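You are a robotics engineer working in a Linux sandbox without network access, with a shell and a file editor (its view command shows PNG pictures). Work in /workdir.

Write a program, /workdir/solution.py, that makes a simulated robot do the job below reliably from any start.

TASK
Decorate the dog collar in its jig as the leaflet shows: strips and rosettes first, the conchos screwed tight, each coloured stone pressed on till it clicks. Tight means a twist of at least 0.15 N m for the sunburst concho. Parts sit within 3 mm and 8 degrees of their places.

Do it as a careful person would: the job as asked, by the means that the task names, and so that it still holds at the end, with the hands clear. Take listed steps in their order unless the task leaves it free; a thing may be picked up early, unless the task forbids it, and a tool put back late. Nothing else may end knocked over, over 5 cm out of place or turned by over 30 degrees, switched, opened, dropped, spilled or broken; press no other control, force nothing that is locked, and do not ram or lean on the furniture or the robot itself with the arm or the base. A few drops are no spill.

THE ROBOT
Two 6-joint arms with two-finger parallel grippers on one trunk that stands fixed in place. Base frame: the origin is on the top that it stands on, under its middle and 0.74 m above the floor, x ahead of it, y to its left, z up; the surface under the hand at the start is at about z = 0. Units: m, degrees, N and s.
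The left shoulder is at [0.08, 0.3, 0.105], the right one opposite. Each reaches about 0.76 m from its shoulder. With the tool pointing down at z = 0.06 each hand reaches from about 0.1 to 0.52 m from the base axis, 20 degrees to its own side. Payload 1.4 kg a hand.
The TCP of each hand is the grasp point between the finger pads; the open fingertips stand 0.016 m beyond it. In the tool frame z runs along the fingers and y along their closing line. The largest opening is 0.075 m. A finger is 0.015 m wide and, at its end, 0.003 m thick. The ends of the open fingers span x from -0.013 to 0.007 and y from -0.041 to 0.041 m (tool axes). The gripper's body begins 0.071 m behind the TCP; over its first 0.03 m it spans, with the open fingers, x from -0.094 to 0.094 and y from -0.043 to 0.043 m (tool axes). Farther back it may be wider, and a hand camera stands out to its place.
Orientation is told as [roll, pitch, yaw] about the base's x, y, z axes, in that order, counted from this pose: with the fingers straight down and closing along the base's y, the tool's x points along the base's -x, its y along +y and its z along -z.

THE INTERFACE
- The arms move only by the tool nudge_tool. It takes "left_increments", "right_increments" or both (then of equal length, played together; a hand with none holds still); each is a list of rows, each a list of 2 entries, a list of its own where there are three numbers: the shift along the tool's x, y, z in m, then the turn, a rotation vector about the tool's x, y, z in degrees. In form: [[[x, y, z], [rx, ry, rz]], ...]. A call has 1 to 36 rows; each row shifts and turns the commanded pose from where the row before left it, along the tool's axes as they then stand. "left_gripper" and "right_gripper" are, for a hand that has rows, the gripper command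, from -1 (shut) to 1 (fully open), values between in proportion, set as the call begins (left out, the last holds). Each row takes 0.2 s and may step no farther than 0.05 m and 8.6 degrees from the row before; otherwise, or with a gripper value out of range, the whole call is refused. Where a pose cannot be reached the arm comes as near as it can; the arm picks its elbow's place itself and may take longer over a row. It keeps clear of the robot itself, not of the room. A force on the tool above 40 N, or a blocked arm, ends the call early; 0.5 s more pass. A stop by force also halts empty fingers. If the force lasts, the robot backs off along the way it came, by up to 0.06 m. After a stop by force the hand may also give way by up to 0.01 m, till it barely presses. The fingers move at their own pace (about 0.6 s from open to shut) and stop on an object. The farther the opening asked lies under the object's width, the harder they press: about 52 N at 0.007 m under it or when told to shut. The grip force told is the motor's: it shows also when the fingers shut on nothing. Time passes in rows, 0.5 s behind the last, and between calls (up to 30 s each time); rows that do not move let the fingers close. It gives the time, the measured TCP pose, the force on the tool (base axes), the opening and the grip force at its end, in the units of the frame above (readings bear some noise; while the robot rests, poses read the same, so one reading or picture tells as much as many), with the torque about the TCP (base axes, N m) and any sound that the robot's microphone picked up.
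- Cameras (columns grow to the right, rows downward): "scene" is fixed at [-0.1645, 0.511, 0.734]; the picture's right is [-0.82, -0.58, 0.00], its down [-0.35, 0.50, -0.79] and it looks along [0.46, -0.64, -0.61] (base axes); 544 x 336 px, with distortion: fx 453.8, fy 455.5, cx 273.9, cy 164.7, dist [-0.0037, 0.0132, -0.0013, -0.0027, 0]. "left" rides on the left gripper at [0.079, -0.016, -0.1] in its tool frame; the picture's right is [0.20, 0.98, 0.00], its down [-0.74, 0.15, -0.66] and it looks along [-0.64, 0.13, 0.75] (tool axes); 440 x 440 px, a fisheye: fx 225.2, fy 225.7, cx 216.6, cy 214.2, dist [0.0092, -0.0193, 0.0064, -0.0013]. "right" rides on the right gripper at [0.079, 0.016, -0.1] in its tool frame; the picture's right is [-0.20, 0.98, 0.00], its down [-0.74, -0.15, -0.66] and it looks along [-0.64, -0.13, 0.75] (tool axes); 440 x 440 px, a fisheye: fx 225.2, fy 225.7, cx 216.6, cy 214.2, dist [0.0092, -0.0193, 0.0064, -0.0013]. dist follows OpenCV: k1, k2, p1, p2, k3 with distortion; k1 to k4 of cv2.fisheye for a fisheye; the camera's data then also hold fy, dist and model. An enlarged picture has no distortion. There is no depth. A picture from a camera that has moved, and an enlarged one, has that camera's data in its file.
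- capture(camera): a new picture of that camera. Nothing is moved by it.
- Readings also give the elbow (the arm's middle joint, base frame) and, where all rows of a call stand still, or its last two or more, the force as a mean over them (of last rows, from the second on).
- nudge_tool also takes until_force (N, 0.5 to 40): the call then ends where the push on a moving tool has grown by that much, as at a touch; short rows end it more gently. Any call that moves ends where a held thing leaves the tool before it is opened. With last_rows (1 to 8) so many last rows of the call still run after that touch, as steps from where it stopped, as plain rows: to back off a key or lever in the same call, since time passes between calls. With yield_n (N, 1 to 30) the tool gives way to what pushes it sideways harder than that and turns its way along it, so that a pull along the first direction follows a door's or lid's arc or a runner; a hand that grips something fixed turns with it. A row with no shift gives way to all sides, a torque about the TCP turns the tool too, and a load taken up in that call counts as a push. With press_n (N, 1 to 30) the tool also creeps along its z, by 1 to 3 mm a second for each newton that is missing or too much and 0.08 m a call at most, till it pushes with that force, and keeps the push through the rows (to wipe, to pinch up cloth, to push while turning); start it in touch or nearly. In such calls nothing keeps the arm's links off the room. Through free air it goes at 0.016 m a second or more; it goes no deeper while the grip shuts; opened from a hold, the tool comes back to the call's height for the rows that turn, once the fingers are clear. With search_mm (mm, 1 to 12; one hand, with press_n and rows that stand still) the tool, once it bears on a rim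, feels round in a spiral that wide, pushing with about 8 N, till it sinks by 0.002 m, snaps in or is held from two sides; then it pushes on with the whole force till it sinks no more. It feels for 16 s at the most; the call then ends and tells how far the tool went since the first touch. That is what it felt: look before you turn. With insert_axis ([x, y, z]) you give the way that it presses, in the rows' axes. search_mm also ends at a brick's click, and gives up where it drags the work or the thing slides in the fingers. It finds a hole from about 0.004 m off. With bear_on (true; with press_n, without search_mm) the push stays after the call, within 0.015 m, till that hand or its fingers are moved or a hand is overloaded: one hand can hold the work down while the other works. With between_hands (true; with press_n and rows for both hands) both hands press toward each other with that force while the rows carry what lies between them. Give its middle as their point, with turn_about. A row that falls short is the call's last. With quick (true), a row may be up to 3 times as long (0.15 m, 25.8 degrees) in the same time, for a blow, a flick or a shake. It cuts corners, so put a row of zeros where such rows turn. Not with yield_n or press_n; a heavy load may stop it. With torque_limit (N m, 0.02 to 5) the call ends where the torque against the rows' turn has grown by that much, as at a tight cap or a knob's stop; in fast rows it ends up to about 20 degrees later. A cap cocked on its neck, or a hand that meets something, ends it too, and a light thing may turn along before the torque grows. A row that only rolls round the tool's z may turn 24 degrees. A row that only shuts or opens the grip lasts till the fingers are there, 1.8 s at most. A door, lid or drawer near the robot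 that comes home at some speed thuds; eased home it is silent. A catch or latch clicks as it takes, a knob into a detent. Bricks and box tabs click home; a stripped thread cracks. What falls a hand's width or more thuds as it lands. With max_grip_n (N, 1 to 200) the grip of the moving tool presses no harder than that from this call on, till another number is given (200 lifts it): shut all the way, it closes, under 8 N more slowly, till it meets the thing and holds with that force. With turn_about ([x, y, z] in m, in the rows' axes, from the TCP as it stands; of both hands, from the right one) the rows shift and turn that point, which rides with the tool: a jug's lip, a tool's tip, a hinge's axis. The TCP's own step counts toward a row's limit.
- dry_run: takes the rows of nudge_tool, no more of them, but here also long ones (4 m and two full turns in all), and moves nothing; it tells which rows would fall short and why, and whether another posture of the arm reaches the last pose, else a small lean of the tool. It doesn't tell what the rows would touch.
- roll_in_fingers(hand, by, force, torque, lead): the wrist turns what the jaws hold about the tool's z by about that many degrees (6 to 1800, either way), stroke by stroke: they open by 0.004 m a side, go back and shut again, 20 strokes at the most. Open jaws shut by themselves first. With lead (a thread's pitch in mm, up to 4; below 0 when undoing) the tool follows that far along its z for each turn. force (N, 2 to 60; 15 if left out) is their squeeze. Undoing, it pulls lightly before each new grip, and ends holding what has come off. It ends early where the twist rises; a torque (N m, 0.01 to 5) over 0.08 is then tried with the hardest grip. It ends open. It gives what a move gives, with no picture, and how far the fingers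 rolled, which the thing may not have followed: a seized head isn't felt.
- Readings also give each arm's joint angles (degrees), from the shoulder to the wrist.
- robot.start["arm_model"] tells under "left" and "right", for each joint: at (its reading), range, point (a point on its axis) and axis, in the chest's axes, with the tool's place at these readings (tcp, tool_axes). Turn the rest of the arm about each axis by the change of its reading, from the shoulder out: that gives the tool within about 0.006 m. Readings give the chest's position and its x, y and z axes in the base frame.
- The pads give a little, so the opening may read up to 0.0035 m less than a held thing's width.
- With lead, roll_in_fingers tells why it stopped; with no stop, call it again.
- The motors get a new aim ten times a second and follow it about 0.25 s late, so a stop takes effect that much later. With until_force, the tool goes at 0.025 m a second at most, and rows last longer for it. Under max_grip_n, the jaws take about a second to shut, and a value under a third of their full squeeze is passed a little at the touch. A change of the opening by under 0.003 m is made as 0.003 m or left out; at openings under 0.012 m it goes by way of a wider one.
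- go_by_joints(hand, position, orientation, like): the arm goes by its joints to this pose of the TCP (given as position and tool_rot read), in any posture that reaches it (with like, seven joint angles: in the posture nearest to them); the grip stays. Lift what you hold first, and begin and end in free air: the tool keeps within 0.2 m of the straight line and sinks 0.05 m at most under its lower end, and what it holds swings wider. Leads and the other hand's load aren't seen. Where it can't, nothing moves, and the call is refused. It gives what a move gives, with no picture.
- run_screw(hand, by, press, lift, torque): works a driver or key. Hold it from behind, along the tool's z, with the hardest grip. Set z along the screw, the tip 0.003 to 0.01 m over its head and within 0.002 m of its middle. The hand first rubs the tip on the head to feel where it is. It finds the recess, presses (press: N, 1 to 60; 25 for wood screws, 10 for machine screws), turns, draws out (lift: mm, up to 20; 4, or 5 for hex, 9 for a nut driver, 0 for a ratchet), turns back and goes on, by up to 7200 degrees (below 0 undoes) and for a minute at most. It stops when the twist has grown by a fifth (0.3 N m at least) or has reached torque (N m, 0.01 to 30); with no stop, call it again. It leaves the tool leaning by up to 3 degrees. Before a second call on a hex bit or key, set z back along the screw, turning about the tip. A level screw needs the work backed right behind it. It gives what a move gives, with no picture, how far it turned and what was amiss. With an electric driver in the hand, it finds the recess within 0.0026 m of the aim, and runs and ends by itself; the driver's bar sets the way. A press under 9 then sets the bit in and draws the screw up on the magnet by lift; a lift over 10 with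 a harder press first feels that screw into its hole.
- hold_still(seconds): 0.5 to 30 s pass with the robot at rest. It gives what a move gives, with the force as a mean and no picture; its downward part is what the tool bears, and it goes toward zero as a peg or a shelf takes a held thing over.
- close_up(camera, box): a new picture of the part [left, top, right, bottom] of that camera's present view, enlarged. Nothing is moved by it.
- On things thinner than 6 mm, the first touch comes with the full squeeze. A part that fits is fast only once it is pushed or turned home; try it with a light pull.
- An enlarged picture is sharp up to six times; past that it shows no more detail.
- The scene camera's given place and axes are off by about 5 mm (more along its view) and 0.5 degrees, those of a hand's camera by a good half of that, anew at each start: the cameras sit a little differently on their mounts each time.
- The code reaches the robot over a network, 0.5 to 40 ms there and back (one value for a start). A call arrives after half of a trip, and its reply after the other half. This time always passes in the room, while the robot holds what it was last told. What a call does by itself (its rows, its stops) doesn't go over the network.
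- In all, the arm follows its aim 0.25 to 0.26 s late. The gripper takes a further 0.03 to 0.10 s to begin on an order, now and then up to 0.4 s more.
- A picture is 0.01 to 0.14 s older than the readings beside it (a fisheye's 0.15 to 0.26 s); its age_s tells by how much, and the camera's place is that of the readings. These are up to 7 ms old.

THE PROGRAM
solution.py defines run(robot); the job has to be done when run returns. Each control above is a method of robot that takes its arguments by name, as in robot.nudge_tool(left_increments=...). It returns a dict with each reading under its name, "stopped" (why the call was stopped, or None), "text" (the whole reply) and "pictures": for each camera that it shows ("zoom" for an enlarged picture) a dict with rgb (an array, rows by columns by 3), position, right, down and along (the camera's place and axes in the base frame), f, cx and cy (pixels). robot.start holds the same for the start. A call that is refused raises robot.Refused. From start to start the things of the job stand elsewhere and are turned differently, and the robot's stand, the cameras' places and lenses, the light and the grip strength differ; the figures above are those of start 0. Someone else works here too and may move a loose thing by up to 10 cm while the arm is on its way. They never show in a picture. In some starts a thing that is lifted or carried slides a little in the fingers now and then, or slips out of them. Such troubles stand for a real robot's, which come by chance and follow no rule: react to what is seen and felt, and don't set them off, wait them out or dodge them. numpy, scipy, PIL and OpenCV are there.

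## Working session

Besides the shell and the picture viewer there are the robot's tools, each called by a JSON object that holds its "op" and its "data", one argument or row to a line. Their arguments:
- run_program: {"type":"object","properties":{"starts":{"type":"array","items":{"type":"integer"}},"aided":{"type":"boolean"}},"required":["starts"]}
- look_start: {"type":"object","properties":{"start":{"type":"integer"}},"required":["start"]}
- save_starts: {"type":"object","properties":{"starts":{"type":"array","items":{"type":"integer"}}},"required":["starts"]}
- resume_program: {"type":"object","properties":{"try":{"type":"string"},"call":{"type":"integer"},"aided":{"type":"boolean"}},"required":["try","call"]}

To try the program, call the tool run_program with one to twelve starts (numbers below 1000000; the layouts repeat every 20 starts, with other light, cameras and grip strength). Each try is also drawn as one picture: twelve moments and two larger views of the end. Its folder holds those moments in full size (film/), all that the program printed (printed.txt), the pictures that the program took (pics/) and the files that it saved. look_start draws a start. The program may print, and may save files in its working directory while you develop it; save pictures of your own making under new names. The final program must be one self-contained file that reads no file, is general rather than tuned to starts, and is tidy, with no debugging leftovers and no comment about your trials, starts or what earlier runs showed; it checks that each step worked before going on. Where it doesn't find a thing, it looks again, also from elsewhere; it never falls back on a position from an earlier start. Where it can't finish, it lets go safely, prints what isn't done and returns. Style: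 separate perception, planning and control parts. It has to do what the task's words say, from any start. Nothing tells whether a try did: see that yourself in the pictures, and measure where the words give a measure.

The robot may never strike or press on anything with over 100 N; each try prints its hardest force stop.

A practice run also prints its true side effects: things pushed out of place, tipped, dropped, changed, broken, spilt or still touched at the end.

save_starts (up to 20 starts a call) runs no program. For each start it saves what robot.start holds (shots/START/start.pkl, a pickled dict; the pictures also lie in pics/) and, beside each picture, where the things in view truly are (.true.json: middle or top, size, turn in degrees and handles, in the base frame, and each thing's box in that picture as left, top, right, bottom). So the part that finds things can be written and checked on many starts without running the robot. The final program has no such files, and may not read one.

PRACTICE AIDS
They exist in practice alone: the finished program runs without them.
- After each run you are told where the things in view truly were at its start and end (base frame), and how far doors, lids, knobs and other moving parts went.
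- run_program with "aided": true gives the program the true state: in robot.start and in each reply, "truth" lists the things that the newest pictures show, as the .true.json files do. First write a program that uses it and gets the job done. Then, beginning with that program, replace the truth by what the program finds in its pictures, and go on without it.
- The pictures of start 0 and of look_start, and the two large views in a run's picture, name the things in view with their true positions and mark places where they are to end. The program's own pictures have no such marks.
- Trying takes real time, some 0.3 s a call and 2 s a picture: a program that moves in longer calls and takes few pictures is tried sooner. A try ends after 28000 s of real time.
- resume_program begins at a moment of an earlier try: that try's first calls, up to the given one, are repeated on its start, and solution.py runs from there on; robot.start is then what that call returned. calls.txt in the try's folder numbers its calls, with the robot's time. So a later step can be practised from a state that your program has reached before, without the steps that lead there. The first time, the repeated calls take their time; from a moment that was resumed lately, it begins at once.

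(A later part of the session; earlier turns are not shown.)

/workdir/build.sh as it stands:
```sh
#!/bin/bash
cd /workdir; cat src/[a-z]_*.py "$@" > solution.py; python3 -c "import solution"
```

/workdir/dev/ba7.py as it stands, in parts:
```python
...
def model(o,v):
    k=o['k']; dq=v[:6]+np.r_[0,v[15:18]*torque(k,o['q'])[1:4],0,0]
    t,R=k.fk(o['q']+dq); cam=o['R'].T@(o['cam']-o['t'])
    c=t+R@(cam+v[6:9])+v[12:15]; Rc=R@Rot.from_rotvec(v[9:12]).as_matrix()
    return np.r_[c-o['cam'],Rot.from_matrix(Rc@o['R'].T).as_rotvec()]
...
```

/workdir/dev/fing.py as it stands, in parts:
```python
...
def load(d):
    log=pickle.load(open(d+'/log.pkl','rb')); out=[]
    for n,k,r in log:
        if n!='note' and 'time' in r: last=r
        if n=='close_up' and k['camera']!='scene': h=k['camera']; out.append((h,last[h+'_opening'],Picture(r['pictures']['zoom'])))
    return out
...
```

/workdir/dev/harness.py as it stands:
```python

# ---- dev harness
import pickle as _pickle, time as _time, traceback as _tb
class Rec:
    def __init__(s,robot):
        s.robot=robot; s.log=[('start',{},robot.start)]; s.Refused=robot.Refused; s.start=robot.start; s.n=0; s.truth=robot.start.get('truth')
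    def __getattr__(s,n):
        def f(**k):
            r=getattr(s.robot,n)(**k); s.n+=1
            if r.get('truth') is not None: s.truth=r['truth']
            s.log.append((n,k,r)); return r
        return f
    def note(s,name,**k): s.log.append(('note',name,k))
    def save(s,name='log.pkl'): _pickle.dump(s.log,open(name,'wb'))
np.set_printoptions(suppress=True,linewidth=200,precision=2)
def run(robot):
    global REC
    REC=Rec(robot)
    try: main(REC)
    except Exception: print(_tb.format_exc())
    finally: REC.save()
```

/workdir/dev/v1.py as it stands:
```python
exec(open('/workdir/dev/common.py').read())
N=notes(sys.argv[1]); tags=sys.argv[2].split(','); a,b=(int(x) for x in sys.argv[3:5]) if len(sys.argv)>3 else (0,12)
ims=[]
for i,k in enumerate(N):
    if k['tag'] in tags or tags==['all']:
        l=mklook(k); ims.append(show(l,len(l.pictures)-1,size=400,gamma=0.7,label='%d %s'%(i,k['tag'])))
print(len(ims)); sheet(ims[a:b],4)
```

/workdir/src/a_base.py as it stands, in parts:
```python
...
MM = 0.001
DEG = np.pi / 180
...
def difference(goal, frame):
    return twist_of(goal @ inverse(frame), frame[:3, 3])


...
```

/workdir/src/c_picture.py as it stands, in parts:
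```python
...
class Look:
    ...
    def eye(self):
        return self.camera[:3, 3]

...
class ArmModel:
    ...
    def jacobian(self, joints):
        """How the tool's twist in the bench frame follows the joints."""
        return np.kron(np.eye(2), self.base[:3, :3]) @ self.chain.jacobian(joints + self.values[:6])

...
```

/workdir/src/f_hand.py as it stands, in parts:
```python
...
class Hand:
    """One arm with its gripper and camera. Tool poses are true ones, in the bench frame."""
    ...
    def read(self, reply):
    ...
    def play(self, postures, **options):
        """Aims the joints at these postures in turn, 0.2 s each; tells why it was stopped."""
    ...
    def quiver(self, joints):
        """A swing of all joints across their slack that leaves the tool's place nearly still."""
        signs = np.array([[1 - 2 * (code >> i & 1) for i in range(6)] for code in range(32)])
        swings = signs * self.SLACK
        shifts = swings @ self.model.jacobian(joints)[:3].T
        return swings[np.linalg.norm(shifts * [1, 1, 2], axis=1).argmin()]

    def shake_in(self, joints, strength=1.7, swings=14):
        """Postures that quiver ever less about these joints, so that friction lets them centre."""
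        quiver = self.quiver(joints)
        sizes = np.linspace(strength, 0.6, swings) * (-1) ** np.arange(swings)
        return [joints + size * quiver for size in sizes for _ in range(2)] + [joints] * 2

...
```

```bash
cd /workdir; cat > dev/h1.py <<'E'
import pickle,glob,sys
for d in sorted(glob.glob('/workdir/runs/'+sys.argv[1])):
    log=pickle.load(open(d+'/log.pkl','rb')); n=0
    for a,k,r in log:
        if a in('note','start'): continue
        n+=1
        if r.get('heard') or 'heard' in r.get('text',''): print(d,n,a,r.get('heard'),r.get('time'),r.get('right_force'))
E
python3 dev/h1.py '01[1-4]*'; grep -n -A40 -m1 -E "^(white|red|blue)" runs/014_start2/verbose.txt | cut -c1-220; echo; grep -n -A40 -m1 -E "^(white|red|blue)" runs/014_start20/verbose.txt | cut -c1-220; ls runs/014_start20; cat truth20.txt | head -40
```

```text
/workdir/runs/014_start20 79 nudge_tool snap 201.5 [1.0, 1.4, -0.4]
41:white
42-54 look hover (array([ 0.98, -0.99,  0.18, -0.91,  0.42, -0.33]), 0.84)
43-  grip [-0.08  0.29 -0.04  0.08  1.56  0.03] 0.7258064516129032 [-1.37 -0.28 18.25]
44-  collar [ 0.5  -0.03  0.16 -0.08 -0.23  0.03] 220 290
45-  PART at [ 1.87 -2.74 41.58] [-0.62  1.84 10.98]
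46-57 hover err [-0.71 -0.69 -0.23 -0.1   0.11 -0.09] F [0.0, -0.9, -0.3] [-0.03, 0.0, 0.02] op 0.0148 59.7 None {'time': 141.3}
47-59 look hover (array([-0.77,  0.77, -0.52,  0.  ,  0.43,  0.29]), 0.88)
48-  grip [-0.53  0.01 -0.01 -0.03 -2.35 -0.03] 0.7903225806451613 [-1.9  -0.28 18.24]
49-  collar [ 0.17  0.02  0.47 -0.04  0.04  0.03] 199 260
50-  PART at [-0.84  0.01 23.64] [-0.3  -2.06 11.24]
51-61 in err [ 0.68  2.    3.54  0.49 -0.11 -0.02] F [0.6, 0.3, 1.5] [-0.01, 0.01, -0.03] op 0.0148 59.7 None {'time': 150.2}
52-63 look in (array([ 0.54, -0.11, -0.09, -0.03, -0.2 , -0.11]), 0.85)
53-  grip [ 0.2  -0.05 -0.04  0.19  0.64  0.06] 0.7903225806451613 [-1.7  -0.32 18.2 ]
54-  collar [ 0.55  0.21 -0.07 -0.09 -0.07  0.01] 186 265
55-  PART at [ 0.75  1.78 22.25] [ 0.36  0.41 11.13]
56-65 swirl err [ 0.74  0.53  0.73  0.17 -0.17  0.21] F [-0.9, -1.6, 0.2] [-0.01, -0.05, 0.03] op 0.0148 60.2 None {'time': 165.4}
57-67 look in (array([ 0.48, -1.09, -0.15,  0.06, -0.07,  0.01]), 0.79)
58-  grip [-0.04  0.03 -0.02 -0.08 -0.3  -0.03] 0.7903225806451613 [-1.74 -0.29 18.18]
59-  collar [ 1.16  0.23 -0.22 -0.01 -0.02  0.04] 168 255
60-  PART at [ 0.73 -0.46 19.97] [ 0.17 -0.62 11.35]
61-68 home err [ 0.96 -0.5   0.61 -0.11 -0.02  0.05] F [-0.8, 0.2, 0.2] [-0.02, -0.02, 0.01] op 0.0148 60.4 None {'time': 172.1}
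62-70 look home (array([-0.35, -0.26, -0.87, -0.05, -0.16,  0.18]), 0.81)
63-  grip [-0.09 -0.02 -0.01  0.03 -0.41  0.  ] 0.8387096774193549 [-1.83 -0.31 18.16]
64-  collar [ 1.14  0.01 -0.69 -0.03 -0.21 -0.02] 171 255
65-  PART at [ 0.78 -0.6  17.74] [-0.21 -0.38 11.67]
66-71 press 0 err [ 0.71 -0.76 -0.26 -0.16 -0.19  0.23] F [-1.0, 1.0, -0.1] [0.02, 0.04, 0.02] op 0.0148 60.6 None {'time': 174.0}
67-72 pull err [ 0.92 -0.61  3.04  0.02 -0.07 -0.08] F [-0.5, -0.4, -0.1] [-0.03, -0.01, -0.02] op 0.0148 59.9 None {'time': 181.3}
68-74 look pressed (array([ 0.14, -0.34,  0.26,  0.06, -0.05, -0.07]), 0.78)
69-  grip [ 0.18 -0.   -0.03  0.07  0.79  0.03] 0.7419354838709677 [-1.65 -0.31 18.14]
70-  collar [ 1.53 -0.13 -0.77  0.05 -0.23  0.06] 176 278
71-  part at [  0.65 -96.58  21.41]
72-76 press 8 err [ 1.85 -0.21 -1.23  0.01 -0.44  0.07] F [0.1, 0.4, 6.1] [-0.01, 0.0, 0.0] op 0.0148 60.2 None {'time': 189.8}
73-78 pull err [ 1.27  0.41  2.91  0.17 -0.12 -0.05] F [1.8, 0.7, 0.5] [0.0, -0.01, -0.03] op 0.0148 59.9 None {'time': 200.8}
74-80 look pressed (array([ 0.2 , -0.71, -0.34, -0.02,  0.  , -0.05]), 0.77)
75-  grip [-0.02 -0.03 -0.01  0.22 -0.14  0.07] 0.7419354838709677 [-1.67 -0.35 18.13]
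76-  collar [ 1.55 -0.07 -0.83  0.04 -0.23  0.06] 185 278
77-  part at [  1.06 -96.    20.75]
78-82 press 16 err [ 1.95 -1.52 -2.14 -0.23 -0.35 -0.09] F [-0.1, -0.1, 14.2] [-0.06, 0.02, -0.02] op 0.0148 60.3 None {'time': 209.3}
79-84 pull err [ 1.06 -0.08  3.61  0.25  0.1   0.19] F [1.0, 0.0, 0.2] [0.01, 0.0, 0.0] op 0.0148 60.1 None {'time': 224.4}
80-86 look pressed (array([-0.1 ,  0.53,  0.59,  0.13,  0.09,  0.04]), 0.77)
81-  grip [-0.07  0.05 -0.02 -0.24 -0.78 -0.1 ] 0.7419354838709677 [-1.73 -0.3  18.11]

41:white
42-54 look hover (array([ 0.87, -0.48,  0.25, -0.3 ,  0.12, -0.17]), 0.81)
43-  grip [-0.68  0.05 -0.04  0.08 -2.39  0.02] 0.671875 [-0.9  -0.18 18.75]
44-  collar [ 0.39  0.05 -0.35  0.16 -0.06  0.01] 234 292
45-  PART at [ 1.02 -0.81 41.11] [-1.3  -1.85 11.2 ]
46-57 hover err [ 0.11 -0.11 -0.62 -0.19  0.31 -0.18] F [0.4, 0.3, -1.0] [0.0, -0.05, -0.02] op 0.0144 52.4 None {'time': 142.1}
47-59 look hover (array([-0.03,  1.01, -0.26,  0.2 , -0.13,  0.34]), 0.83)
48-  grip [ 0.45  0.04  0.02 -0.19  1.97 -0.04] 0.703125 [-0.45 -0.14 18.77]
49-  collar [ 0.45 -0.23 -0.43  0.18 -0.08  0.06] 197 276
50-  PART at [-0.48  1.23 23.9 ] [ 0.38  2.16 11.38]
51-61 in err [-0.78  0.42  0.15 -0.07  0.16  0.35] F [-1.8, -1.0, -1.3] [0.09, -0.04, 0.04] op 0.0144 51.8 None {'time': 151.2}
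52-63 look in (array([ 0.56, -0.28,  0.52,  0.03,  0.11, -0.3 ]), 0.84)
53-  grip [-0.1   0.   -0.02 -0.06 -0.27 -0.02] 0.71875 [-0.55 -0.14 18.75]
54-  collar [-0.13  0.11  0.12  0.15  0.01 -0.02] 179 262
55-  PART at [ 0.37 -0.21 18.33] [ 0.05 -0.1  11.6 ]
56-64 home err [ 1.32 -0.33  0.94 -0.03 -0.21  0.22] F [1.6, 1.8, 0.0] [-0.04, 0.03, -0.03] op 0.0144 52.4 None {'time': 158.0}
57-66 look home (array([-0.97, -0.14,  0.09, -0.17,  0.06,  0.09]), 0.83)
58-  grip [ 0.17 -0.01 -0.02 -0.04  0.46 -0.01] 0.7619047619047619 [-0.38 -0.14 18.73]
59-  collar [-0.05  0.03 -0.3   0.17 -0.08  0.05] 183 261
60-  PART at [ 0.16 -0.45 18.97] [-0.14  0.42 11.84]
61-67 press 0 err [ 0.35 -0.37  1.03 -0.2  -0.14  0.32] F [1.7, 0.4, -0.9] [-0.07, 0.0, -0.02] op 0.0144 51.6 None {'time': 160.0}
62-68 pull err [-0.23  0.03  1.94 -0.01 -0.02 -0.09] F [-0.9, 0.3, 0.6] [-0.03, -0.04, -0.02] op 0.0144 52.3 None {'time': 166.5}
63-70 look pressed (array([ 0.35, -0.08, -0.32, -0.03,  0.01,  0.03]), 0.83)
64-  grip [ 0.05  0.01 -0.03  0.01  0.04  0.01] 0.71875 [-0.32 -0.13 18.7 ]
65-  collar [-0.2  -0.04 -0.36  0.17  0.    0.09] 184 283
66-  part at [ -0.02 -95.9   19.66]
67-72 press 8 err [ 1.02 -0.64 -0.5  -0.2  -0.43  0.04] F [-0.1, -0.2, 7.4] [0.04, -0.03, 0.02] op 0.0144 51.5 None {'time': 175.0}
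68-74 pull err [ 0.19  0.45  4.03  0.29 -0.29  0.33] F [0.6, 0.1, 1.4] [0.03, -0.01, 0.0] op 0.0148 52.0 None {'time': 185.3}
69-76 look pressed (array([-0.25, -0.33,  0.19,  0.02,  0.2 , -0.05]), 0.82)
70-  grip [-0.02 -0.   -0.01  0.12  0.02  0.02] 0.7313432835820896 [-0.34 -0.13 18.69]
71-  collar [-0.29 -0.12 -0.18  0.18  0.05  0.11] 186 294
72-  part at [ -0.08 -95.53  22.08]
73-78 press 16 err [ 1.05 -0.38 -0.63 -0.37 -0.45  0.1 ] F [0.1, -0.3, 12.6] [0.02, -0.06, -0.03] op 0.0148 52.5 None {'time': 193.8}
74-80 pull err [ 0.44 -1.68  2.56 -0.27 -0.44  0.3 ] F [0.0, -0.6, -1.7] [-0.04, -0.03, -0.02] op 0.0144 51.8 None {'time': 206.5}
75-82 look pressed (array([ 0.1 ,  1.47,  0.6 , -0.16,  0.04, -0.13]), 0.79)
76-  grip [-0.36 -0.06 -0.03  0.06 -1.29  0.01] 0.6984126984126984 [-0.7  -0.19 18.66]
77-  collar [ 0.08  0.08  0.69  0.71  0.05 -0.01] 61 276
78-  part at [  0.62 -96.3   20.18]
79-84 press 25 err [ 1.54 -0.61 -1.66 -0.7  -0.73  0.07] F [0.2, -0.6, 20.1] [0.05, -0.01, 0.0] op 0.0144 52.0 None {'time': 215.8}
80-87 pull err [ 0.15 -0.51  2.65 -0.53 -0.41  0.07] F [-0.2, -0.5, -0.2] [-0.11, 0.02, 0.01] op 0.0144 52.4 None {'time': 232.2}
81-89 look pressed (array([-0.25, -0.02, -0.03, -0.03, -0.01, -0.  ]), 0.79)
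calls.txt
film
film.png
log.pkl
pics
printed.txt
solution.py
verbose.txt
-- 0
   leather overlay strip (0.34, 0.042, 0.018) -87.0 0 [0.016, 0.019] 
   leather overlay strip (0.346, -0.282, 0.018) -90.0 0 [0.016, 0.019] 
   leather rosette (0.275, -0.315, 0.018) -90.0 0 [0.016, 0.019] 
   leather rosette (0.275, -0.025, 0.018) -90.0 0 [0.016, 0.019] 
   leather rosette (0.275, 0.095, 0.018) -90.0 0 [0.016, 0.019] 
   stone stud (0.285, -0.231, 0.014) -171.0 0 [0.008, 0.02] 
   stone stud (0.309, -0.374, 0.006) -79.0 0 [0.0, 0.012] 
   stone stud (0.315, 0.143, 0.01) 160.0 38 [-0.002, 0.021] 
   stone stud (0.384, -0.301, 0.006) -111.0 0 [0.0, 0.012] 
   stone stud (0.39, -0.012, 0.006) 142.0 0 [0.0, 0.012] 
   stone stud (0.398, -0.194, 0.006) -45.0 0 [0.0, 0.012] 
   sunburst concho (0.235, -0.425, 0.005) -144.0 0 [0.0, 0.011] 
   sunburst concho (0.255, -0.162, 0.013) 159.0 0 [0.008, 0.019] 
   sunburst concho (0.257, 0.239, 0.005) 98.0 0 [0.0, 0.011] 
   others [('knurled pommel nut', (0.315, 0.305, 0.011)), ('steel butt ring', (0.32, 0.38, 0.005))]
-- 1
   leather overlay strip (0.385, -0.135, 0.018) -90.0 0 [0.016, 0.019] 
   leather overlay strip (0.395, 0.209, 0.018) -94.0 0 [0.016, 0.019] 
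   leather rosette (0.325, -0.165, 0.018) -90.0 0 [0.016, 0.019] 
   leather rosette (0.325, 0.125, 0.018) -90.0 0 [0.016, 0.019] 
   leather rosette (0.325, 0.245, 0.018) -90.0 0 [0.016, 0.019] 
   stone stud (0.156, 0.174, 0.006) -171.0 0 [0.0, 0.012] 
   stone stud (0.303, -0.083, 0.014) -3.0 0 [0.008, 0.02] 
   stone stud (0.348, -0.026, 0.014) 173.0 0 [0.008, 0.02] 
   stone stud (0.351, -0.283, 0.006) 166.0 0 [0.0, 0.012] 
   stone stud (0.426, -0.051, 0.006) 78.0 0 [0.0, 0.012] 
   stone stud (0.44, -0.011, 0.006) 160.0 0 [0.0, 0.012] 
   sunburst concho (0.332, 0.358, 0.005) 3.0 0 [0.0, 0.011] 
   sunburst concho (0.448, -0.139, 0.005) -163.0 0 [0.0, 0.011] 
   sunburst concho (0.456, -0.218, 0.005) -40.0 0 [0.0, 0.011] 
   others [('knurled pommel nut', (0.365, 0.455, 0.011)), ('leather handle ring', (0.29, 0.475, 0.007))]
-- 2
   leather overlay strip (0.379, -0.234, 0.018) -83.0 0 [0.016, 0.019] 
   leather overlay strip (0.383, 0.051, 0.014) -82.0 6 [0.008, 0.021] 
   leather rosette (0.325, -0.265, 0.018) -90.0 0 [0.016, 0.019] 
   leather rosette (0.325, 0.025, 0.018) -90.0 0 [0.016, 0.019] 
   leather rosette (0.325, 0.145, 0.018) -90.0 0 [0.016, 0.019] 
   stone stud (0.289, -0.219, 0.006) 2.0 0 [0.0, 0.012] 
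   stone stud (0.344, -0.339, 0.006) 151.0 0 [0.0, 0.012] 
```

```bash
cd /workdir; sed -n 81,125p runs/014_start2/verbose.txt | cut -c1-200; echo; sed -n 81,112p runs/014_start20/verbose.txt | cut -c1-200; cat runs/014_start2/printed.txt | tail -30; sed -n 70,100p runs/014_start20/calls.txt | cut -c1-200
```

```text
  grip [-0.07  0.05 -0.02 -0.24 -0.78 -0.1 ] 0.7419354838709677 [-1.73 -0.3  18.11]
  collar [ 1.4   0.02 -0.58  0.12 -0.11  0.13] 193 285
  part at [  0.66 -95.21  22.14]
88 press 25 err [ 1.83 -1.37 -2.31 -0.19 -0.17  0.25] F [-0.3, 0.1, 20.7] [-0.04, 0.07, -0.01] op 0.0148 60.1 None {'time': 233.6}
91 pull err [ 1.42 -1.5   4.57  0.2   0.08  0.14] F [-0.1, -0.2, -0.2] [0.01, -0.01, 0.02] op 0.0148 59.7 None {'time': 252.4}
93 look pressed (array([-0.05,  0.47,  0.27, -0.06,  0.02,  0.12]), 0.76)
  grip [-0.61 -0.01 -0.06 -0.05 -2.46 -0.06] 0.703125 [-2.34 -0.31 18.05]
  collar [ 1.01 -0.17 -0.15  0.07 -0.1   0.07] 190 283
  part at [  2.11 -96.58  22.4 ]
95 press 38 err [-0.   -2.67 -4.3  -0.71  0.41  0.27] F [2.0, 1.2, 30.6] [-0.03, 0.19, -0.02] op 0.0148 60.4 None {'time': 260.8}
99 pull err [ 2.15 -2.14  6.73  0.24  0.11  0.06] F [-0.8, -0.9, -0.1] [0.01, 0.0, -0.02] op 0.0148 60.1 None {'time': 285.8}
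101 look pressed (array([-0.17,  1.64, -0.08, -0.15, -0.1 , -0.1 ]), 0.76)
  grip [-0.25 -0.02 -0.03 -0.26  0.23 -0.18] 0.6825396825396826 [-2.59 -0.33 18.02]
  collar [ 1.32 -0.13 -0.28 -0.09 -0.2   0.  ] 192 286
  part at [  2.7  -96.16  24.37]
106 look after (array([-0.08,  1.12,  0.3 ,  0.02, -0.01, -0.01]), 0.81)
112 top press 8 err [ 1.04 -3.41 -2.49 -0.58 -0.17  0.21] F [0.8, 1.5, 2.5] [-0.03, 0.06, 0.01] op 0.0 45.7 None {'time': 327.8}
113 top press 16 err [ 1.43 -4.   -3.18 -0.68 -0.17  0.21] F [0.6, 1.2, 10.5] [-0.05, 0.07, -0.02] op 0.0 46.0 None {'time': 329.5}
114 top press 25 err [ 1.54 -4.09 -4.05 -0.79 -0.08  0.11] F [1.7, 1.8, 20.8] [-0.03, 0.13, 0.0] op 0.0 45.9 None {'time': 331.2}
115 top press 38 err [-0.92 -4.91 -7.01 -1.25  0.48  0.19] F [1.6, 0.9, 29.9] [-0.03, 0.14, 0.02] op 0.0 45.8 None {'time': 333.0}
120 look after (array([-0.14, -1.27, -0.58,  0.15, -0.16,  0.08]), 0.87)
123 look over (array([-1.24, -0.37,  1.16,  0.34, -0.16, -0.04]), 0.97)
  part [ 0.48 -0.32 -0.31  0.18 -0.26  0.04] 0.9555555555555556
125 pre err [ 0.82 -1.01  0.76 -0.08  0.34  0.21] F [-0.2, -0.1, 0.5] [0.01, 0.02, 0.0] op 0.0472 0.0 None {'time': 354.6}
127 look pre (array([ 0.43, -0.64, -0.3 ,  0.07,  0.23, -0.02]), 0.95)
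  part [ 0.07  0.33  0.44  0.1  -0.09  0.13] 1.0
129 down err [ 1.46 -1.28  1.5   0.14 -0.12  0.19] F [-1.4, -0.2, -0.6] [-0.01, 0.02, -0.04] op 0.0472 0.1 None {'time': 363.4}
131 shut err [ 1.56 -1.09  1.6   0.14 -0.12  0.19] F [-0.9, 0.4, 0.0] [-0.01, 0.05, -0.01] op 0.0351 15.8 None {'time': 367.1}
132 lift err [ 1.97 -2.27 27.64  0.07  0.78  0.19] F [0.1, 0.3, -1.5] [-0.03, 0.0, -0.01] op 0.0351 15.0 None {'time': 369.6}
135 look hover (array([ 0.99, -2.83, -2.13, -0.62,  0.43, -0.05]), 0.88)
  grip [-0.15 -1.39 -0.09  1.11 -1.25 -0.24] 0.9113924050632911 [ 1.46 -0.33 16.95]
  collar [ 0.62 -0.19  0.21  0.18  0.08  0.16] 221 314
  PART at [ 5.16 -7.29 44.01] [-1.19 -0.85 11.7 ]
138 hover err [-0.55 -2.62  0.73 -0.17 -0.09  0.4 ] F [0.5, 1.6, -0.3] [0.01, -0.01, 0.0] op 0.0351 15.7 None {'time': 393.2}
140 look hover (array([ 0.33,  0.22, -1.32, -0.3 ,  0.21,  0.06]), 0.87)
  grip [ 0.09  0.06 -0.13  0.14  0.43  0.14] 0.8481012658227848 [ 1.55 -0.27 16.82]
  collar [ 0.55 -0.05  0.46  0.17  0.11  0.12] 198 281
  PART at [-0.28 -2.64 24.61] [-0.55  0.59 12.14]
142 in err [-0.84 -1.05  2.99  0.12  0.3   0.3 ] F [-0.3, -0.9, 1.0] [0.02, 0.05, 0.0] op 0.0351 15.6 None {'time': 402.1}
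144 look in (array([-0.43,  0.08,  0.09,  0.12, -0.  , -0.02]), 0.88)
  grip [ 0.02  0.01 -0.13  0.18 -0.91  0.01] 0.8354430379746836 [ 1.57 -0.26 16.69]
  collar [0.63 0.06 0.37 0.18 0.14 0.14] 192 271
  PART at [-1.47 -1.   22.11] [-0.01 -0.65 12.38]
146 swirl err [ 0.4  -0.62  0.84 -0.07  0.06  0.23] F [0.9, 0.0, 0.1] [0.03, 0.0, 0.0] op 0.0351 15.4 None {'time': 417.4}
148 look in (array([ 0.37,  1.13, -0.48, -0.22, -0.25, -0.16]), 0.9)

89 look pressed (array([-0.25, -0.02, -0.03, -0.03, -0.01, -0.  ]), 0.79)
  grip [-0.56 -0.16 -0.03  0.01 -0.57 -0.  ] 0.6774193548387096 [-1.26 -0.35 18.63]
  collar [-0.6  -0.12  0.56  0.81  0.11 -0.24] 57 275
  part at [  1.21 -96.6   19.79]
91 press 38 err [-1.21 -2.44 -6.32 -1.62  0.2   0.09] F [-0.1, -0.3, 26.9] [0.08, 0.05, -0.05] op 0.0144 51.6 None {'time': 240.7}
94 pull err [ 0.2  -1.51  3.61 -0.66 -0.42  0.17] F [1.0, 0.3, -2.2] [-0.11, 0.01, -0.01] op 0.0144 52.1 None {'time': 261.2}
96 look pressed (array([ 0.09,  0.78,  0.22, -0.02,  0.08,  0.11]), 0.76)
  grip [-1.01 -0.22 -0.07  0.15 -1.06  0.08] 0.6779661016949152 [-2.27 -0.57 18.56]
  collar [-0.67 -0.05 -0.68  0.08 -0.15 -0.4 ] 33 290
  part at [  2.7  -97.19  22.26]
101 look after (array([ 0.12,  0.06, -1.51, -0.11, -0.54, -0.21]), 0.85)
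107 top press 8 err [-0.29 -2.79 -3.24 -0.69 -0.16 -0.2 ] F [-0.5, -0.8, 0.9] [0.0, 0.06, 0.0] op 0.0 39.8 None {'time': 302.4}
108 top press 16 err [-0.08 -3.19 -4.15 -0.89 -0.18 -0.3 ] F [-0.1, 0.9, 7.6] [-0.04, 0.06, -0.02] op 0.0 40.0 None {'time': 304.2}
109 top press 25 err [-0.08 -3.49 -4.96 -0.99 -0.18 -0.3 ] F [-1.0, 1.0, 16.6] [0.01, 0.02, 0.01] op 0.0 39.9 None {'time': 305.9}
110 top press 38 err [-1.76 -4.89 -6.78 -1.22  0.11 -0.4 ] F [2.0, 2.4, 28.5] [0.05, 0.02, 0.01] op 0.0 40.3 None {'time': 307.7}
115 look after (array([ 0.34,  0.23,  0.26,  0.18, -0.13, -0.01]), 0.83)
118 look over (array([-0.97, -1.09, -0.41,  0.47, -0.14,  0.25]), 0.91)
  part [ 0.74 -0.39 -0.62  0.11 -0.18  0.01] 0.9662921348314607
120 pre err [-2.21 -1.59  0.76  0.04  0.42 -0.05] F [-0.4, -0.1, -0.1] [-0.03, -0.04, -0.01] op 0.0472 0.1 None {'time': 329.7}
122 look pre (array([ 0.76, -0.2 , -0.23,  0.1 ,  0.15, -0.03]), 0.87)
  part [ 0.22  0.09  0.08  0.07 -0.2   0.12] 0.9777777777777777
124 down err [-2.73 -1.73  0.91  0.05  0.46  0.11] F [0.0, -0.9, -0.1] [0.0, -0.01, -0.03] op 0.0472 0.1 None {'time': 338.6}
126 shut err [-2.73 -0.73  0.72  0.15  0.37  0.11] F [-0.1, 0.5, 0.2] [0.03, 0.0, 0.03] op 0.0352 12.8 None {'time': 342.2}
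127 lift err [-2.75 -1.46 29.54  0.13  0.67  0.11] F [0.0, -0.3, -1.2] [-0.02, -0.04, 0.0] op 0.0352 12.6 None {'time': 345.0}
130 look hover (array([ 0.  , -0.47, -3.68, -1.26,  0.26, -0.15]), 0.85)
  grip [ 0.41 -0.83  0.06  0.57 -0.31  0.15] 0.8589743589743589 [-2.42 -0.13 16.3 ]
  collar [-0.08 -0.14 -0.54  0.04 -0.31  0.04] 209 290
  PART at [-0.16 -1.94 42.97] [-1.19  0.14 11.45]
133 hover err [-2.53 -2.14  0.37 -0.51  0.18  0.19] F [-1.0, -0.9, -0.9] [0.04, -0.01, 0.01] op 0.0352 12.6 None {'time': 368.7}
135 look hover (array([ 0.22,  0.93, -0.21,  0.04, -0.06, -0.07]), 0.88)
  grip [0.13 0.   0.01 0.09 0.61 0.07] 0.9102564102564102 [-2.28 -0.13 16.32]
  collar [-0.11  0.04 -0.65 -0.11 -0.21 -0.02] 188 278
70 166.6 s close_up
71 173.3 s nudge_tool
72 175.0 s nudge_tool
73 182.8 s nudge_tool
74 185.3 s nudge_tool
75 185.3 s capture
76 185.4 s close_up
77 192.1 s nudge_tool
78 193.8 s nudge_tool
79 201.5 s nudge_tool
80 206.5 s nudge_tool
81 206.5 s capture
82 206.5 s close_up
83 214.1 s nudge_tool
84 215.8 s nudge_tool
85 223.6 s nudge_tool
86 231.3 s nudge_tool
87 232.2 s nudge_tool
88 232.3 s capture
89 232.3 s close_up
90 239.0 s nudge_tool
91 240.7 s nudge_tool
92 248.5 s nudge_tool
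93 256.2 s nudge_tool
94 261.2 s nudge_tool
95 261.2 s capture
96 261.2 s close_up
97 267.9 s nudge_tool
98 269.5 s nudge_tool
99 271.6 s nudge_tool
100 271.7 s capture
```

```bash
cd /workdir; cat > dev/h2.py <<'E'
import pickle,glob,sys,numpy as np
for d in sorted(glob.glob('/workdir/runs/'+sys.argv[1])):
    log=pickle.load(open(d+'/log.pkl','rb')); n=0
    ros=sorted([t['centre'] for t in log[0][2]['truth'] if 'rosette' in t['name']],key=lambda c:c[1])
    org=np.array([ros[0][0]-0.085,ros[0][1]+0.215,0]); print(d,org); last=None
    for a,k,r in log:
        if a in('note','start'): continue
        n+=1
        if a=='capture' and r.get('truth'):
            s=[(t['name'][:9],((np.array(t['centre'])-org)*1000).round(1).tolist(),t['tilt'],t['yaw'],t['foot_top_z']) for t in r['truth'] if abs(t['centre'][0]-org[0])<0.02 and ('stone' in t['name'] or 'strip' in t['name'] or t['name'].endswith('collar'))]
            if s!=last: print(n,s)
            last=s
    print([t for t in r.get('truth',[])][:0])
E
python3 dev/h2.py '014*' | cut -c1-260 | head -70; python3 - <<'E'
import pickle
log=pickle.load(open('/workdir/runs/014_start20/log.pkl','rb'))
for t in log[0][2]['truth']: print(t['name'],t['centre'],t['size'],[k for k in t if k not in('name','centre','size','yaw','tilt','foot_top_z')])
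E
```

```text
/workdir/runs/014_start2 [ 0.24 -0.05  0.  ]
3 []
5 [('dog colla', [0.0, -12.0, 15.0], 0, -90.0, [0.009, 0.022])]
10 []
22 [('leather o', [3.0, -130.0, 41.0], 1, -90.0, [0.039, 0.043]), ('dog colla', [0.0, -12.0, 15.0], 0, -90.0, [0.009, 0.022])]
27 [('leather o', [0.0, -127.0, 26.0], 0, -90.0, [0.025, 0.028]), ('dog colla', [0.0, -12.0, 15.0], 0, -90.0, [0.009, 0.022])]
31 [('leather o', [0.0, -128.0, 19.0], 0, -90.0, [0.017, 0.021]), ('dog colla', [0.0, -13.0, 15.0], 0, -90.0, [0.009, 0.022])]
34 [('leather o', [0.0, -129.0, 17.0], 0, -90.0, [0.015, 0.019]), ('dog colla', [0.0, -13.0, 15.0], 0, -90.0, [0.009, 0.022])]
38 [('leather o', [0.0, -129.0, 15.0], 0, -90.0, [0.014, 0.017]), ('dog colla', [0.0, -13.0, 15.0], 0, -90.0, [0.009, 0.022])]
41 [('leather o', [0.0, -129.0, 15.0], 0, -90.0, [0.014, 0.017])]
53 [('leather o', [0.0, -129.0, 15.0], 0, -90.0, [0.014, 0.017]), ('stone stu', [2.0, -99.0, 47.0], 1, 151.0, [0.04, 0.053]), ('dog colla', [0.0, -13.0, 15.0], 0, -90.0, [0.009, 0.022])]
58 [('leather o', [0.0, -129.0, 15.0], 0, -90.0, [0.014, 0.017]), ('stone stu', [-2.0, -97.0, 29.0], 1, 151.0, [0.023, 0.035]), ('dog colla', [0.0, -13.0, 15.0], 0, -90.0, [0.009, 0.022])]
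62 [('leather o', [0.0, -129.0, 15.0], 0, -90.0, [0.014, 0.017]), ('stone stu', [0.0, -95.0, 28.0], 1, 151.0, [0.021, 0.034]), ('dog colla', [0.0, -13.0, 15.0], 0, -90.0, [0.009, 0.022])]
66 [('leather o', [0.0, -128.0, 15.0], 0, -90.0, [0.014, 0.017]), ('stone stu', [1.0, -96.0, 25.0], 1, 151.0, [0.019, 0.031]), ('dog colla', [1.0, -12.0, 15.0], 0, -90.0, [0.009, 0.022])]
69 [('leather o', [0.0, -127.0, 15.0], 0, -90.0, [0.014, 0.017]), ('stone stu', [0.0, -96.0, 23.0], 1, 151.0, [0.017, 0.029]), ('dog colla', [0.0, -12.0, 15.0], 0, -90.0, [0.009, 0.022])]
73 [('leather o', [0.0, -127.0, 15.0], 0, -90.0, [0.014, 0.017]), ('stone stu', [1.0, -96.0, 27.0], 1, 151.0, [0.02, 0.033]), ('dog colla', [1.0, -11.0, 15.0], 0, -90.0, [0.009, 0.022])]
79 [('leather o', [0.0, -127.0, 15.0], 0, -90.0, [0.014, 0.017]), ('stone stu', [1.0, -95.0, 26.0], 1, 151.0, [0.02, 0.032]), ('dog colla', [1.0, -11.0, 15.0], 0, -90.0, [0.009, 0.022])]
85 [('leather o', [0.0, -127.0, 15.0], 0, -90.0, [0.014, 0.017]), ('stone stu', [1.0, -94.0, 27.0], 1, 151.0, [0.021, 0.033]), ('dog colla', [1.0, -11.0, 15.0], 0, -90.0, [0.009, 0.022])]
92 [('leather o', [0.0, -128.0, 15.0], 0, -90.0, [0.014, 0.017]), ('stone stu', [1.0, -96.0, 28.0], 0, 151.0, [0.022, 0.034]), ('dog colla', [1.0, -12.0, 15.0], 0, -90.0, [0.009, 0.022])]
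100 [('leather o', [0.0, -129.0, 15.0], 0, -90.0, [0.014, 0.017]), ('stone stu', [2.0, -97.0, 30.0], 0, 151.0, [0.024, 0.036]), ('dog colla', [1.0, -13.0, 15.0], 0, -90.0, [0.009, 0.022])]
105 [('leather o', [0.0, -129.0, 15.0], 0, -90.0, [0.014, 0.017]), ('stone stu', [5.0, -100.0, 26.0], 29, 153.0, [0.016, 0.035]), ('dog colla', [1.0, -13.0, 15.0], 0, -90.0, [0.009, 0.022])]
119 [('leather o', [0.0, -127.0, 15.0], 0, -90.0, [0.013, 0.016]), ('stone stu', [0.0, -94.0, 22.0], 0, 154.0, [0.016, 0.029]), ('dog colla', [0.0, -11.0, 15.0], 0, -90.0, [0.009, 0.022])]
122 [('leather o', [0.0, -127.0, 15.0], 0, -90.0, [0.013, 0.016]), ('stone stu', [0.0, -94.0, 22.0], 0, 154.0, [0.016, 0.029])]
134 [('leather o', [0.0, -127.0, 15.0], 0, -90.0, [0.013, 0.016]), ('stone stu', [0.0, -94.0, 22.0], 0, 154.0, [0.016, 0.029]), ('dog colla', [0.0, -11.0, 15.0], 0, -90.0, [0.009, 0.022])]
143 [('leather o', [0.0, -127.0, 15.0], 0, -90.0, [0.014, 0.017]), ('stone stu', [0.0, -94.0, 23.0], 0, 154.0, [0.017, 0.029]), ('dog colla', [0.0, -11.0, 15.0], 0, -90.0, [0.009, 0.022])]
147 [('leather o', [-1.0, -128.0, 15.0], 0, -90.0, [0.014, 0.017]), ('stone stu', [-1.0, -96.0, 23.0], 0, 154.0, [0.017, 0.029]), ('dog colla', [-1.0, -12.0, 15.0], 0, -90.0, [0.009, 0.022])]
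151 [('leather o', [-1.0, -128.0, 15.0], 0, -90.0, [0.014, 0.017]), ('stone stu', [-1.0, -96.0, 23.0], 0, 154.0, [0.017, 0.029]), ('dog colla', [-1.0, -13.0, 15.0], 0, -90.0, [0.009, 0.022])]
179 [('leather o', [0.0, -130.0, 15.0], 0, -91.0, [0.014, 0.017]), ('stone stu', [1.0, -97.0, 23.0], 0, 154.0, [0.017, 0.029]), ('dog colla', [1.0, -13.0, 15.0], 0, -90.0, [0.009, 0.022])]
182 [('leather o', [1.0, -130.0, 15.0], 0, -91.0, [0.014, 0.017]), ('stone stu', [1.0, -97.0, 23.0], 0, 154.0, [0.017, 0.029]), ('dog colla', [1.0, -13.0, 15.0], 0, -90.0, [0.009, 0.022])]
218 [('leather o', [0.0, -129.0, 15.0], 0, -90.0, [0.014, 0.017]), ('stone stu', [1.0, -97.0, 23.0], 0, 148.0, [0.017, 0.029]), ('dog colla', [0.0, -13.0, 15.0], 0, -90.0, [0.009, 0.022])]
[]
/workdir/runs/014_start20 [ 0.19 -0.1   0.  ]
3 []
22 [('leather o', [0.0, -128.0, 40.0], 1, -90.0, [0.038, 0.043]), ('dog colla', [0.0, -12.0, 15.0], 0, -90.0, [0.009, 0.022])]
27 [('leather o', [0.0, -128.0, 26.0], 0, -90.0, [0.024, 0.028]), ('dog colla', [0.0, -12.0, 15.0], 0, -90.0, [0.009, 0.022])]
31 [('leather o', [-1.0, -128.0, 19.0], 0, -90.0, [0.018, 0.021]), ('dog colla', [0.0, -12.0, 15.0], 0, -90.0, [0.009, 0.022])]
34 [('leather o', [0.0, -127.0, 17.0], 0, -90.0, [0.016, 0.019]), ('dog colla', [0.0, -11.0, 15.0], 0, -90.0, [0.009, 0.022])]
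38 [('leather o', [0.0, -127.0, 15.0], 0, -90.0, [0.014, 0.017]), ('dog colla', [0.0, -11.0, 15.0], 0, -90.0, [0.009, 0.022])]
53 [('leather o', [0.0, -127.0, 15.0], 0, -90.0, [0.014, 0.017]), ('stone stu', [0.0, -96.0, 47.0], 1, -171.0, [0.041, 0.054]), ('dog colla', [0.0, -11.0, 15.0], 0, -90.0, [0.009, 0.022])]
58 [('leather o', [0.0, -127.0, 15.0], 0, -90.0, [0.014, 0.017]), ('stone stu', [-1.0, -94.0, 30.0], 3, -170.0, [0.023, 0.036]), ('dog colla', [0.0, -11.0, 15.0], 0, -90.0, [0.009, 0.022])]
62 [('leather o', [0.0, -127.0, 15.0], 0, -90.0, [0.014, 0.017]), ('stone stu', [-1.0, -95.0, 24.0], 1, -170.0, [0.018, 0.031]), ('dog colla', [0.0, -11.0, 15.0], 0, -90.0, [0.009, 0.022])]
65 [('leather o', [0.0, -127.0, 15.0], 0, -90.0, [0.014, 0.017]), ('stone stu', [-1.0, -96.0, 25.0], 1, -169.0, [0.019, 0.031]), ('dog colla', [0.0, -11.0, 15.0], 0, -90.0, [0.009, 0.022])]
69 [('leather o', [-1.0, -127.0, 15.0], 0, -90.0, [0.014, 0.017]), ('stone stu', [-1.0, -95.0, 25.0], 1, -170.0, [0.019, 0.032]), ('dog colla', [-1.0, -11.0, 15.0], 0, -90.0, [0.009, 0.022])]
75 [('leather o', [-1.0, -127.0, 15.0], 0, -90.0, [0.014, 0.017]), ('stone stu', [-1.0, -94.0, 28.0], 1, -169.0, [0.022, 0.034]), ('dog colla', [-1.0, -11.0, 15.0], 0, -90.0, [0.009, 0.022])]
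81 [('leather o', [0.0, -129.0, 19.0], 0, -90.0, [0.017, 0.021]), ('stone stu', [0.0, -97.0, 27.0], 0, -167.0, [0.02, 0.033]), ('dog colla', [0.0, -13.0, 19.0], 0, -90.0, [0.01, 0.027])]
88 [('leather o', [-1.0, -129.0, 19.0], 0, -90.0, [0.017, 0.021]), ('stone stu', [-1.0, -97.0, 27.0], 0, -165.0, [0.021, 0.033]), ('dog colla', [-1.0, -13.0, 19.0], 0, -90.0, [0.01, 0.027])]
95 [('leather o', [-1.0, -131.0, 22.0], 1, -90.0, [0.02, 0.023]), ('stone stu', [0.0, -98.0, 29.0], 0, -164.0, [0.023, 0.035]), ('dog colla', [0.0, -14.0, 21.0], 1, -90.0, [0.013, 0.029])]
100 [('leather o', [-1.0, -129.0, 15.0], 0, -90.0, [0.014, 0.017]), ('stone stu', [-1.0, -97.0, 23.0], 0, -165.0, [0.017, 0.029]), ('dog colla', [-1.0, -13.0, 15.0], 0, -90.0, [0.009, 0.022])]
117 [('leather o', [-1.0, -129.0, 15.0], 0, -90.0, [0.014, 0.017]), ('stone stu', [-1.0, -97.0, 23.0], 0, -165.0, [0.017, 0.029])]
129 [('leather o', [-1.0, -129.0, 15.0], 0, -90.0, [0.014, 0.017]), ('stone stu', [-1.0, -97.0, 23.0], 0, -165.0, [0.017, 0.029]), ('dog colla', [-1.0, -13.0, 15.0], 0, -90.0, [0.009, 0.022])]
194 [('leather o', [-1.0, -129.0, 15.0], 0, -90.0, [0.014, 0.017]), ('stone stu', [0.0, -97.0, 23.0], 0, -165.0, [0.017, 0.029]), ('dog colla', [0.0, -13.0, 15.0], 0, -90.0, [0.009, 0.022])]
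216 [('leather o', [-1.0, -129.0, 15.0], 0, -90.0, [0.014, 0.017]), ('stone stu', [-1.0, -97.0, 23.0], 0, -165.0, [0.017, 0.029]), ('dog colla', [-1.0, -13.0, 15.0], 0, -90.0, [0.009, 0.022])]
227 [('leather o', [-1.0, -129.0, 15.0], 0, -90.0, [0.014, 0.017]), ('stone stu', [0.0, -97.0, 23.0], 0, -165.0, [0.017, 0.029]), ('dog colla', [0.0, -13.0, 15.0], 0, -90.0, [0.009, 0.022])]
249 [('leather o', [0.0, -129.0, 15.0], 0, -90.0, [0.014, 0.017]), ('stone stu', [0.0, -97.0, 23.0], 0, -165.0, [0.017, 0.029]), ('dog colla', [0.0, -13.0, 15.0], 0, -90.0, [0.009, 0.022])]
295 [('leather o', [-1.0, -129.0, 15.0], 0, -90.0, [0.014, 0.017]), ('stone stu', [0.0, -97.0, 23.0], 0, -165.0, [0.017, 0.029]), ('dog colla', [0.0, -13.0, 15.0], 0, -90.0, [0.009, 0.022])]
[]
leather overlay strip [0.34, 0.042, 0.018] [0.098, 0.026, 0.003] []
leather overlay strip [0.346, -0.282, 0.018] [0.098, 0.026, 0.003] []
leather rosette [0.275, -0.025, 0.018] [0.036, 0.036, 0.003] []
leather rosette [0.275, -0.315, 0.018] [0.036, 0.036, 0.003] []
leather rosette [0.275, 0.095, 0.018] [0.036, 0.036, 0.003] []
sunburst concho [0.257, 0.239, 0.005] [0.027, 0.027, 0.011] []
sunburst concho [0.235, -0.425, 0.005] [0.027, 0.027, 0.011] []
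sunburst concho [0.255, -0.162, 0.013] [0.027, 0.027, 0.011] []
stone stud [0.309, -0.374, 0.006] [0.016, 0.016, 0.012] []
stone stud [0.384, -0.301, 0.006] [0.016, 0.016, 0.012] []
stone stud [0.285, -0.231, 0.014] [0.016, 0.016, 0.012] []
stone stud [0.398, -0.194, 0.006] [0.016, 0.016, 0.012] []
stone stud [0.39, -0.012, 0.006] [0.016, 0.016, 0.012] []
stone stud [0.315, 0.143, 0.01] [0.016, 0.016, 0.012] []
knurled pommel nut [0.315, 0.305, 0.011] [0.03, 0.03, 0.023] []
steel butt ring [0.32, 0.38, 0.005] [0.036, 0.036, 0.01] []
```

```bash
cd /workdir; cat > dev/e7.py <<'E'
U=np.array([MM]*3+[DEG]*3)
def main(r):
    import pickle
    old=pickle.load(open('/workdir/runs/014_start2/log.pkl','rb'))[0][2]
    class Fake:
        start=old
        def __getattr__(s,n): return getattr(r,n)
    h=Hand(Fake(),'right',np.eye(4))
    h.read(r.nudge_tool(right_increments=[[[0,0,0],[0,0,0]]])); h.aim=h.joints; base=h.aim.copy(); T0=h.tool
    J=h.model.jacobian(base); qv=h.quiver(base)
    def at(f): return base+J.T@np.r_[0,0,-f,0,0,0]/h.STIFFNESS
    def st(tag): print(tag,(difference(h.tool,T0)/U).round(1),h.reply['right_force'],h.reply.get('heard'))
    last=0
    for f in (10,14,18,23,30,38):
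        h.play([at(last+(f-last)*u) for u in (.33,.66,1,1,1,1,1,1,1,1)]); st('static %d'%f); last=f
        if h.reply.get('heard'): break
        h.play(h.shake_in(at(f),1.7,14)); st('quiver %d'%f)
        if h.reply.get('heard'): break
    h.play([at(f*u) for u in (.66,.33,0,0)]); st('off')
E
./build.sh dev/e7.py dev/harness.py
```

```text
(no output)
```

{"op": "resume_program", "data": {
  "try": "014_start2",
  "call": 70,
  "aided": true
}}

```text
start 2: the program ran to its end; ended at 229 s after 14 calls; force stops 0; side effects: collar strip2 is still touched; collar stone6 is still touched; picture: runs/015_start2/film.png
truly, at the start (base frame, m): leather overlay strip middle [0.383, 0.051, 0.014], turned -82.0 degrees; leather overlay strip middle [0.379, -0.234, 0.018], turned -83.0 degrees; leather rosette middle [0.325, 0.025, 0.018], turned -90.0 degrees; leather rosette middle [0.325, -0.265, 0.018], turned -90.0 degrees; leather rosette middle [0.325, 0.145, 0.018], turned -90.0 degrees; sunburst concho middle [0.333, 0.258, 0.005], turned -148.0 degrees; sunburst concho middle [0.341, -0.075, 0.013], turned -30.0 degrees; sunburst concho middle [0.336, -0.14, 0.013], turned -87.0 degrees; stone stud middle [0.289, -0.219, 0.006], turned 2.0 degrees; stone stud middle [0.36, -0.031, 0.014], turned -167.0 degrees; stone stud middle [0.453, 0.016, 0.006], turned -134.0 degrees; stone stud middle [0.46, 0.156, 0.006], turned 47.0 degrees; stone stud middle [0.445, -0.225, 0.006], turned -60.0 degrees; stone stud middle [0.344, -0.339, 0.006], turned 151.0 degrees; knurled pommel nut middle [0.365, 0.355, 0.011], turned 90.0 degrees; leather handle ring middle [0.29, 0.375, 0.007], turned -90.0 degrees
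truly, at the end (base frame, m): leather overlay strip middle [0.383, 0.051, 0.014], turned -82.0 degrees; leather overlay strip middle [0.239, -0.178, 0.015], turned -90.0 degrees; leather rosette middle [0.325, 0.025, 0.018], turned -90.0 degrees; leather rosette middle [0.325, -0.265, 0.018], turned -90.0 degrees; leather rosette middle [0.325, 0.145, 0.018], turned -90.0 degrees; sunburst concho middle [0.333, 0.258, 0.005], turned -148.0 degrees; sunburst concho middle [0.341, -0.075, 0.013], turned -30.0 degrees; sunburst concho middle [0.336, -0.14, 0.013], turned -87.0 degrees; stone stud middle [0.289, -0.219, 0.006], turned 2.0 degrees; stone stud middle [0.36, -0.031, 0.014], turned -167.0 degrees; stone stud middle [0.453, 0.016, 0.006], turned -134.0 degrees; stone stud middle [0.46, 0.156, 0.006], turned 47.0 degrees; stone stud middle [0.445, -0.225, 0.006], turned -60.0 degrees; stone stud middle [0.24, -0.146, 0.023], turned 151.0 degrees; dog collar middle [0.24, -0.062, 0.015], turned -90.0 degrees; knurled pommel nut middle [0.365, 0.355, 0.011], turned 90.0 degrees
static 10 [ 0.6  0.1 -1.2 -0.2 -0.2  0.1] [-0.6, -0.6, 6.5] None
quiver 10 [ 0.5  0.1 -1.1  0.  -0.2 -0.1] [-0.6, 0.5, 6.9] None
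static 14 [ 0.1  0.5 -1.5 -0.1 -0.2 -0. ] [-0.5, -0.1, 11.9] None
quiver 14 [ 0.2  0.3 -1.6 -0.3 -0.  -0. ] [-0.7, 0.3, 11.8] None
static 18 [-0.2  0.3 -1.9 -0.3 -0.   0.1] [0.4, -0.2, 16.4] None
quiver 18 [-0.3  0.1 -2.  -0.1 -0.  -0. ] [1.1, 0.7, 16.6] None
static 23 [-0.6  0.2 -2.4 -0.2 -0.  -0. ] [1.7, -0.2, 19.9] None
quiver 23 [-0.9  0.2 -2.8 -0.4  0.1 -0. ] [1.3, 1.5, 21.4] None
static 30 [-1.6 -0.3 -3.8 -0.5  0.3 -0. ] [-0.1, -0.3, 25.9] None
quiver 30 [-1.8 -1.4 -4.2 -0.6  0.3 -0. ] [0.2, -0.3, 25.0] None
static 38 [-2.9 -2.4 -7.3 -1.1  1.  -0.1] [0.8, 1.0, 30.7] None
quiver 38 [-3.8 -2.  -7.5 -1.   1.  -0. ] [1.6, -0.2, 31.9] None
off [-1.4  0.2 -1.  -0.   0.1 -0.1] [0.0, 0.7, 1.2] None
```

```bash
cd /workdir; python3 dev/v1.py '014_start2' home,pressed,after 1 13
```

```text
14
```

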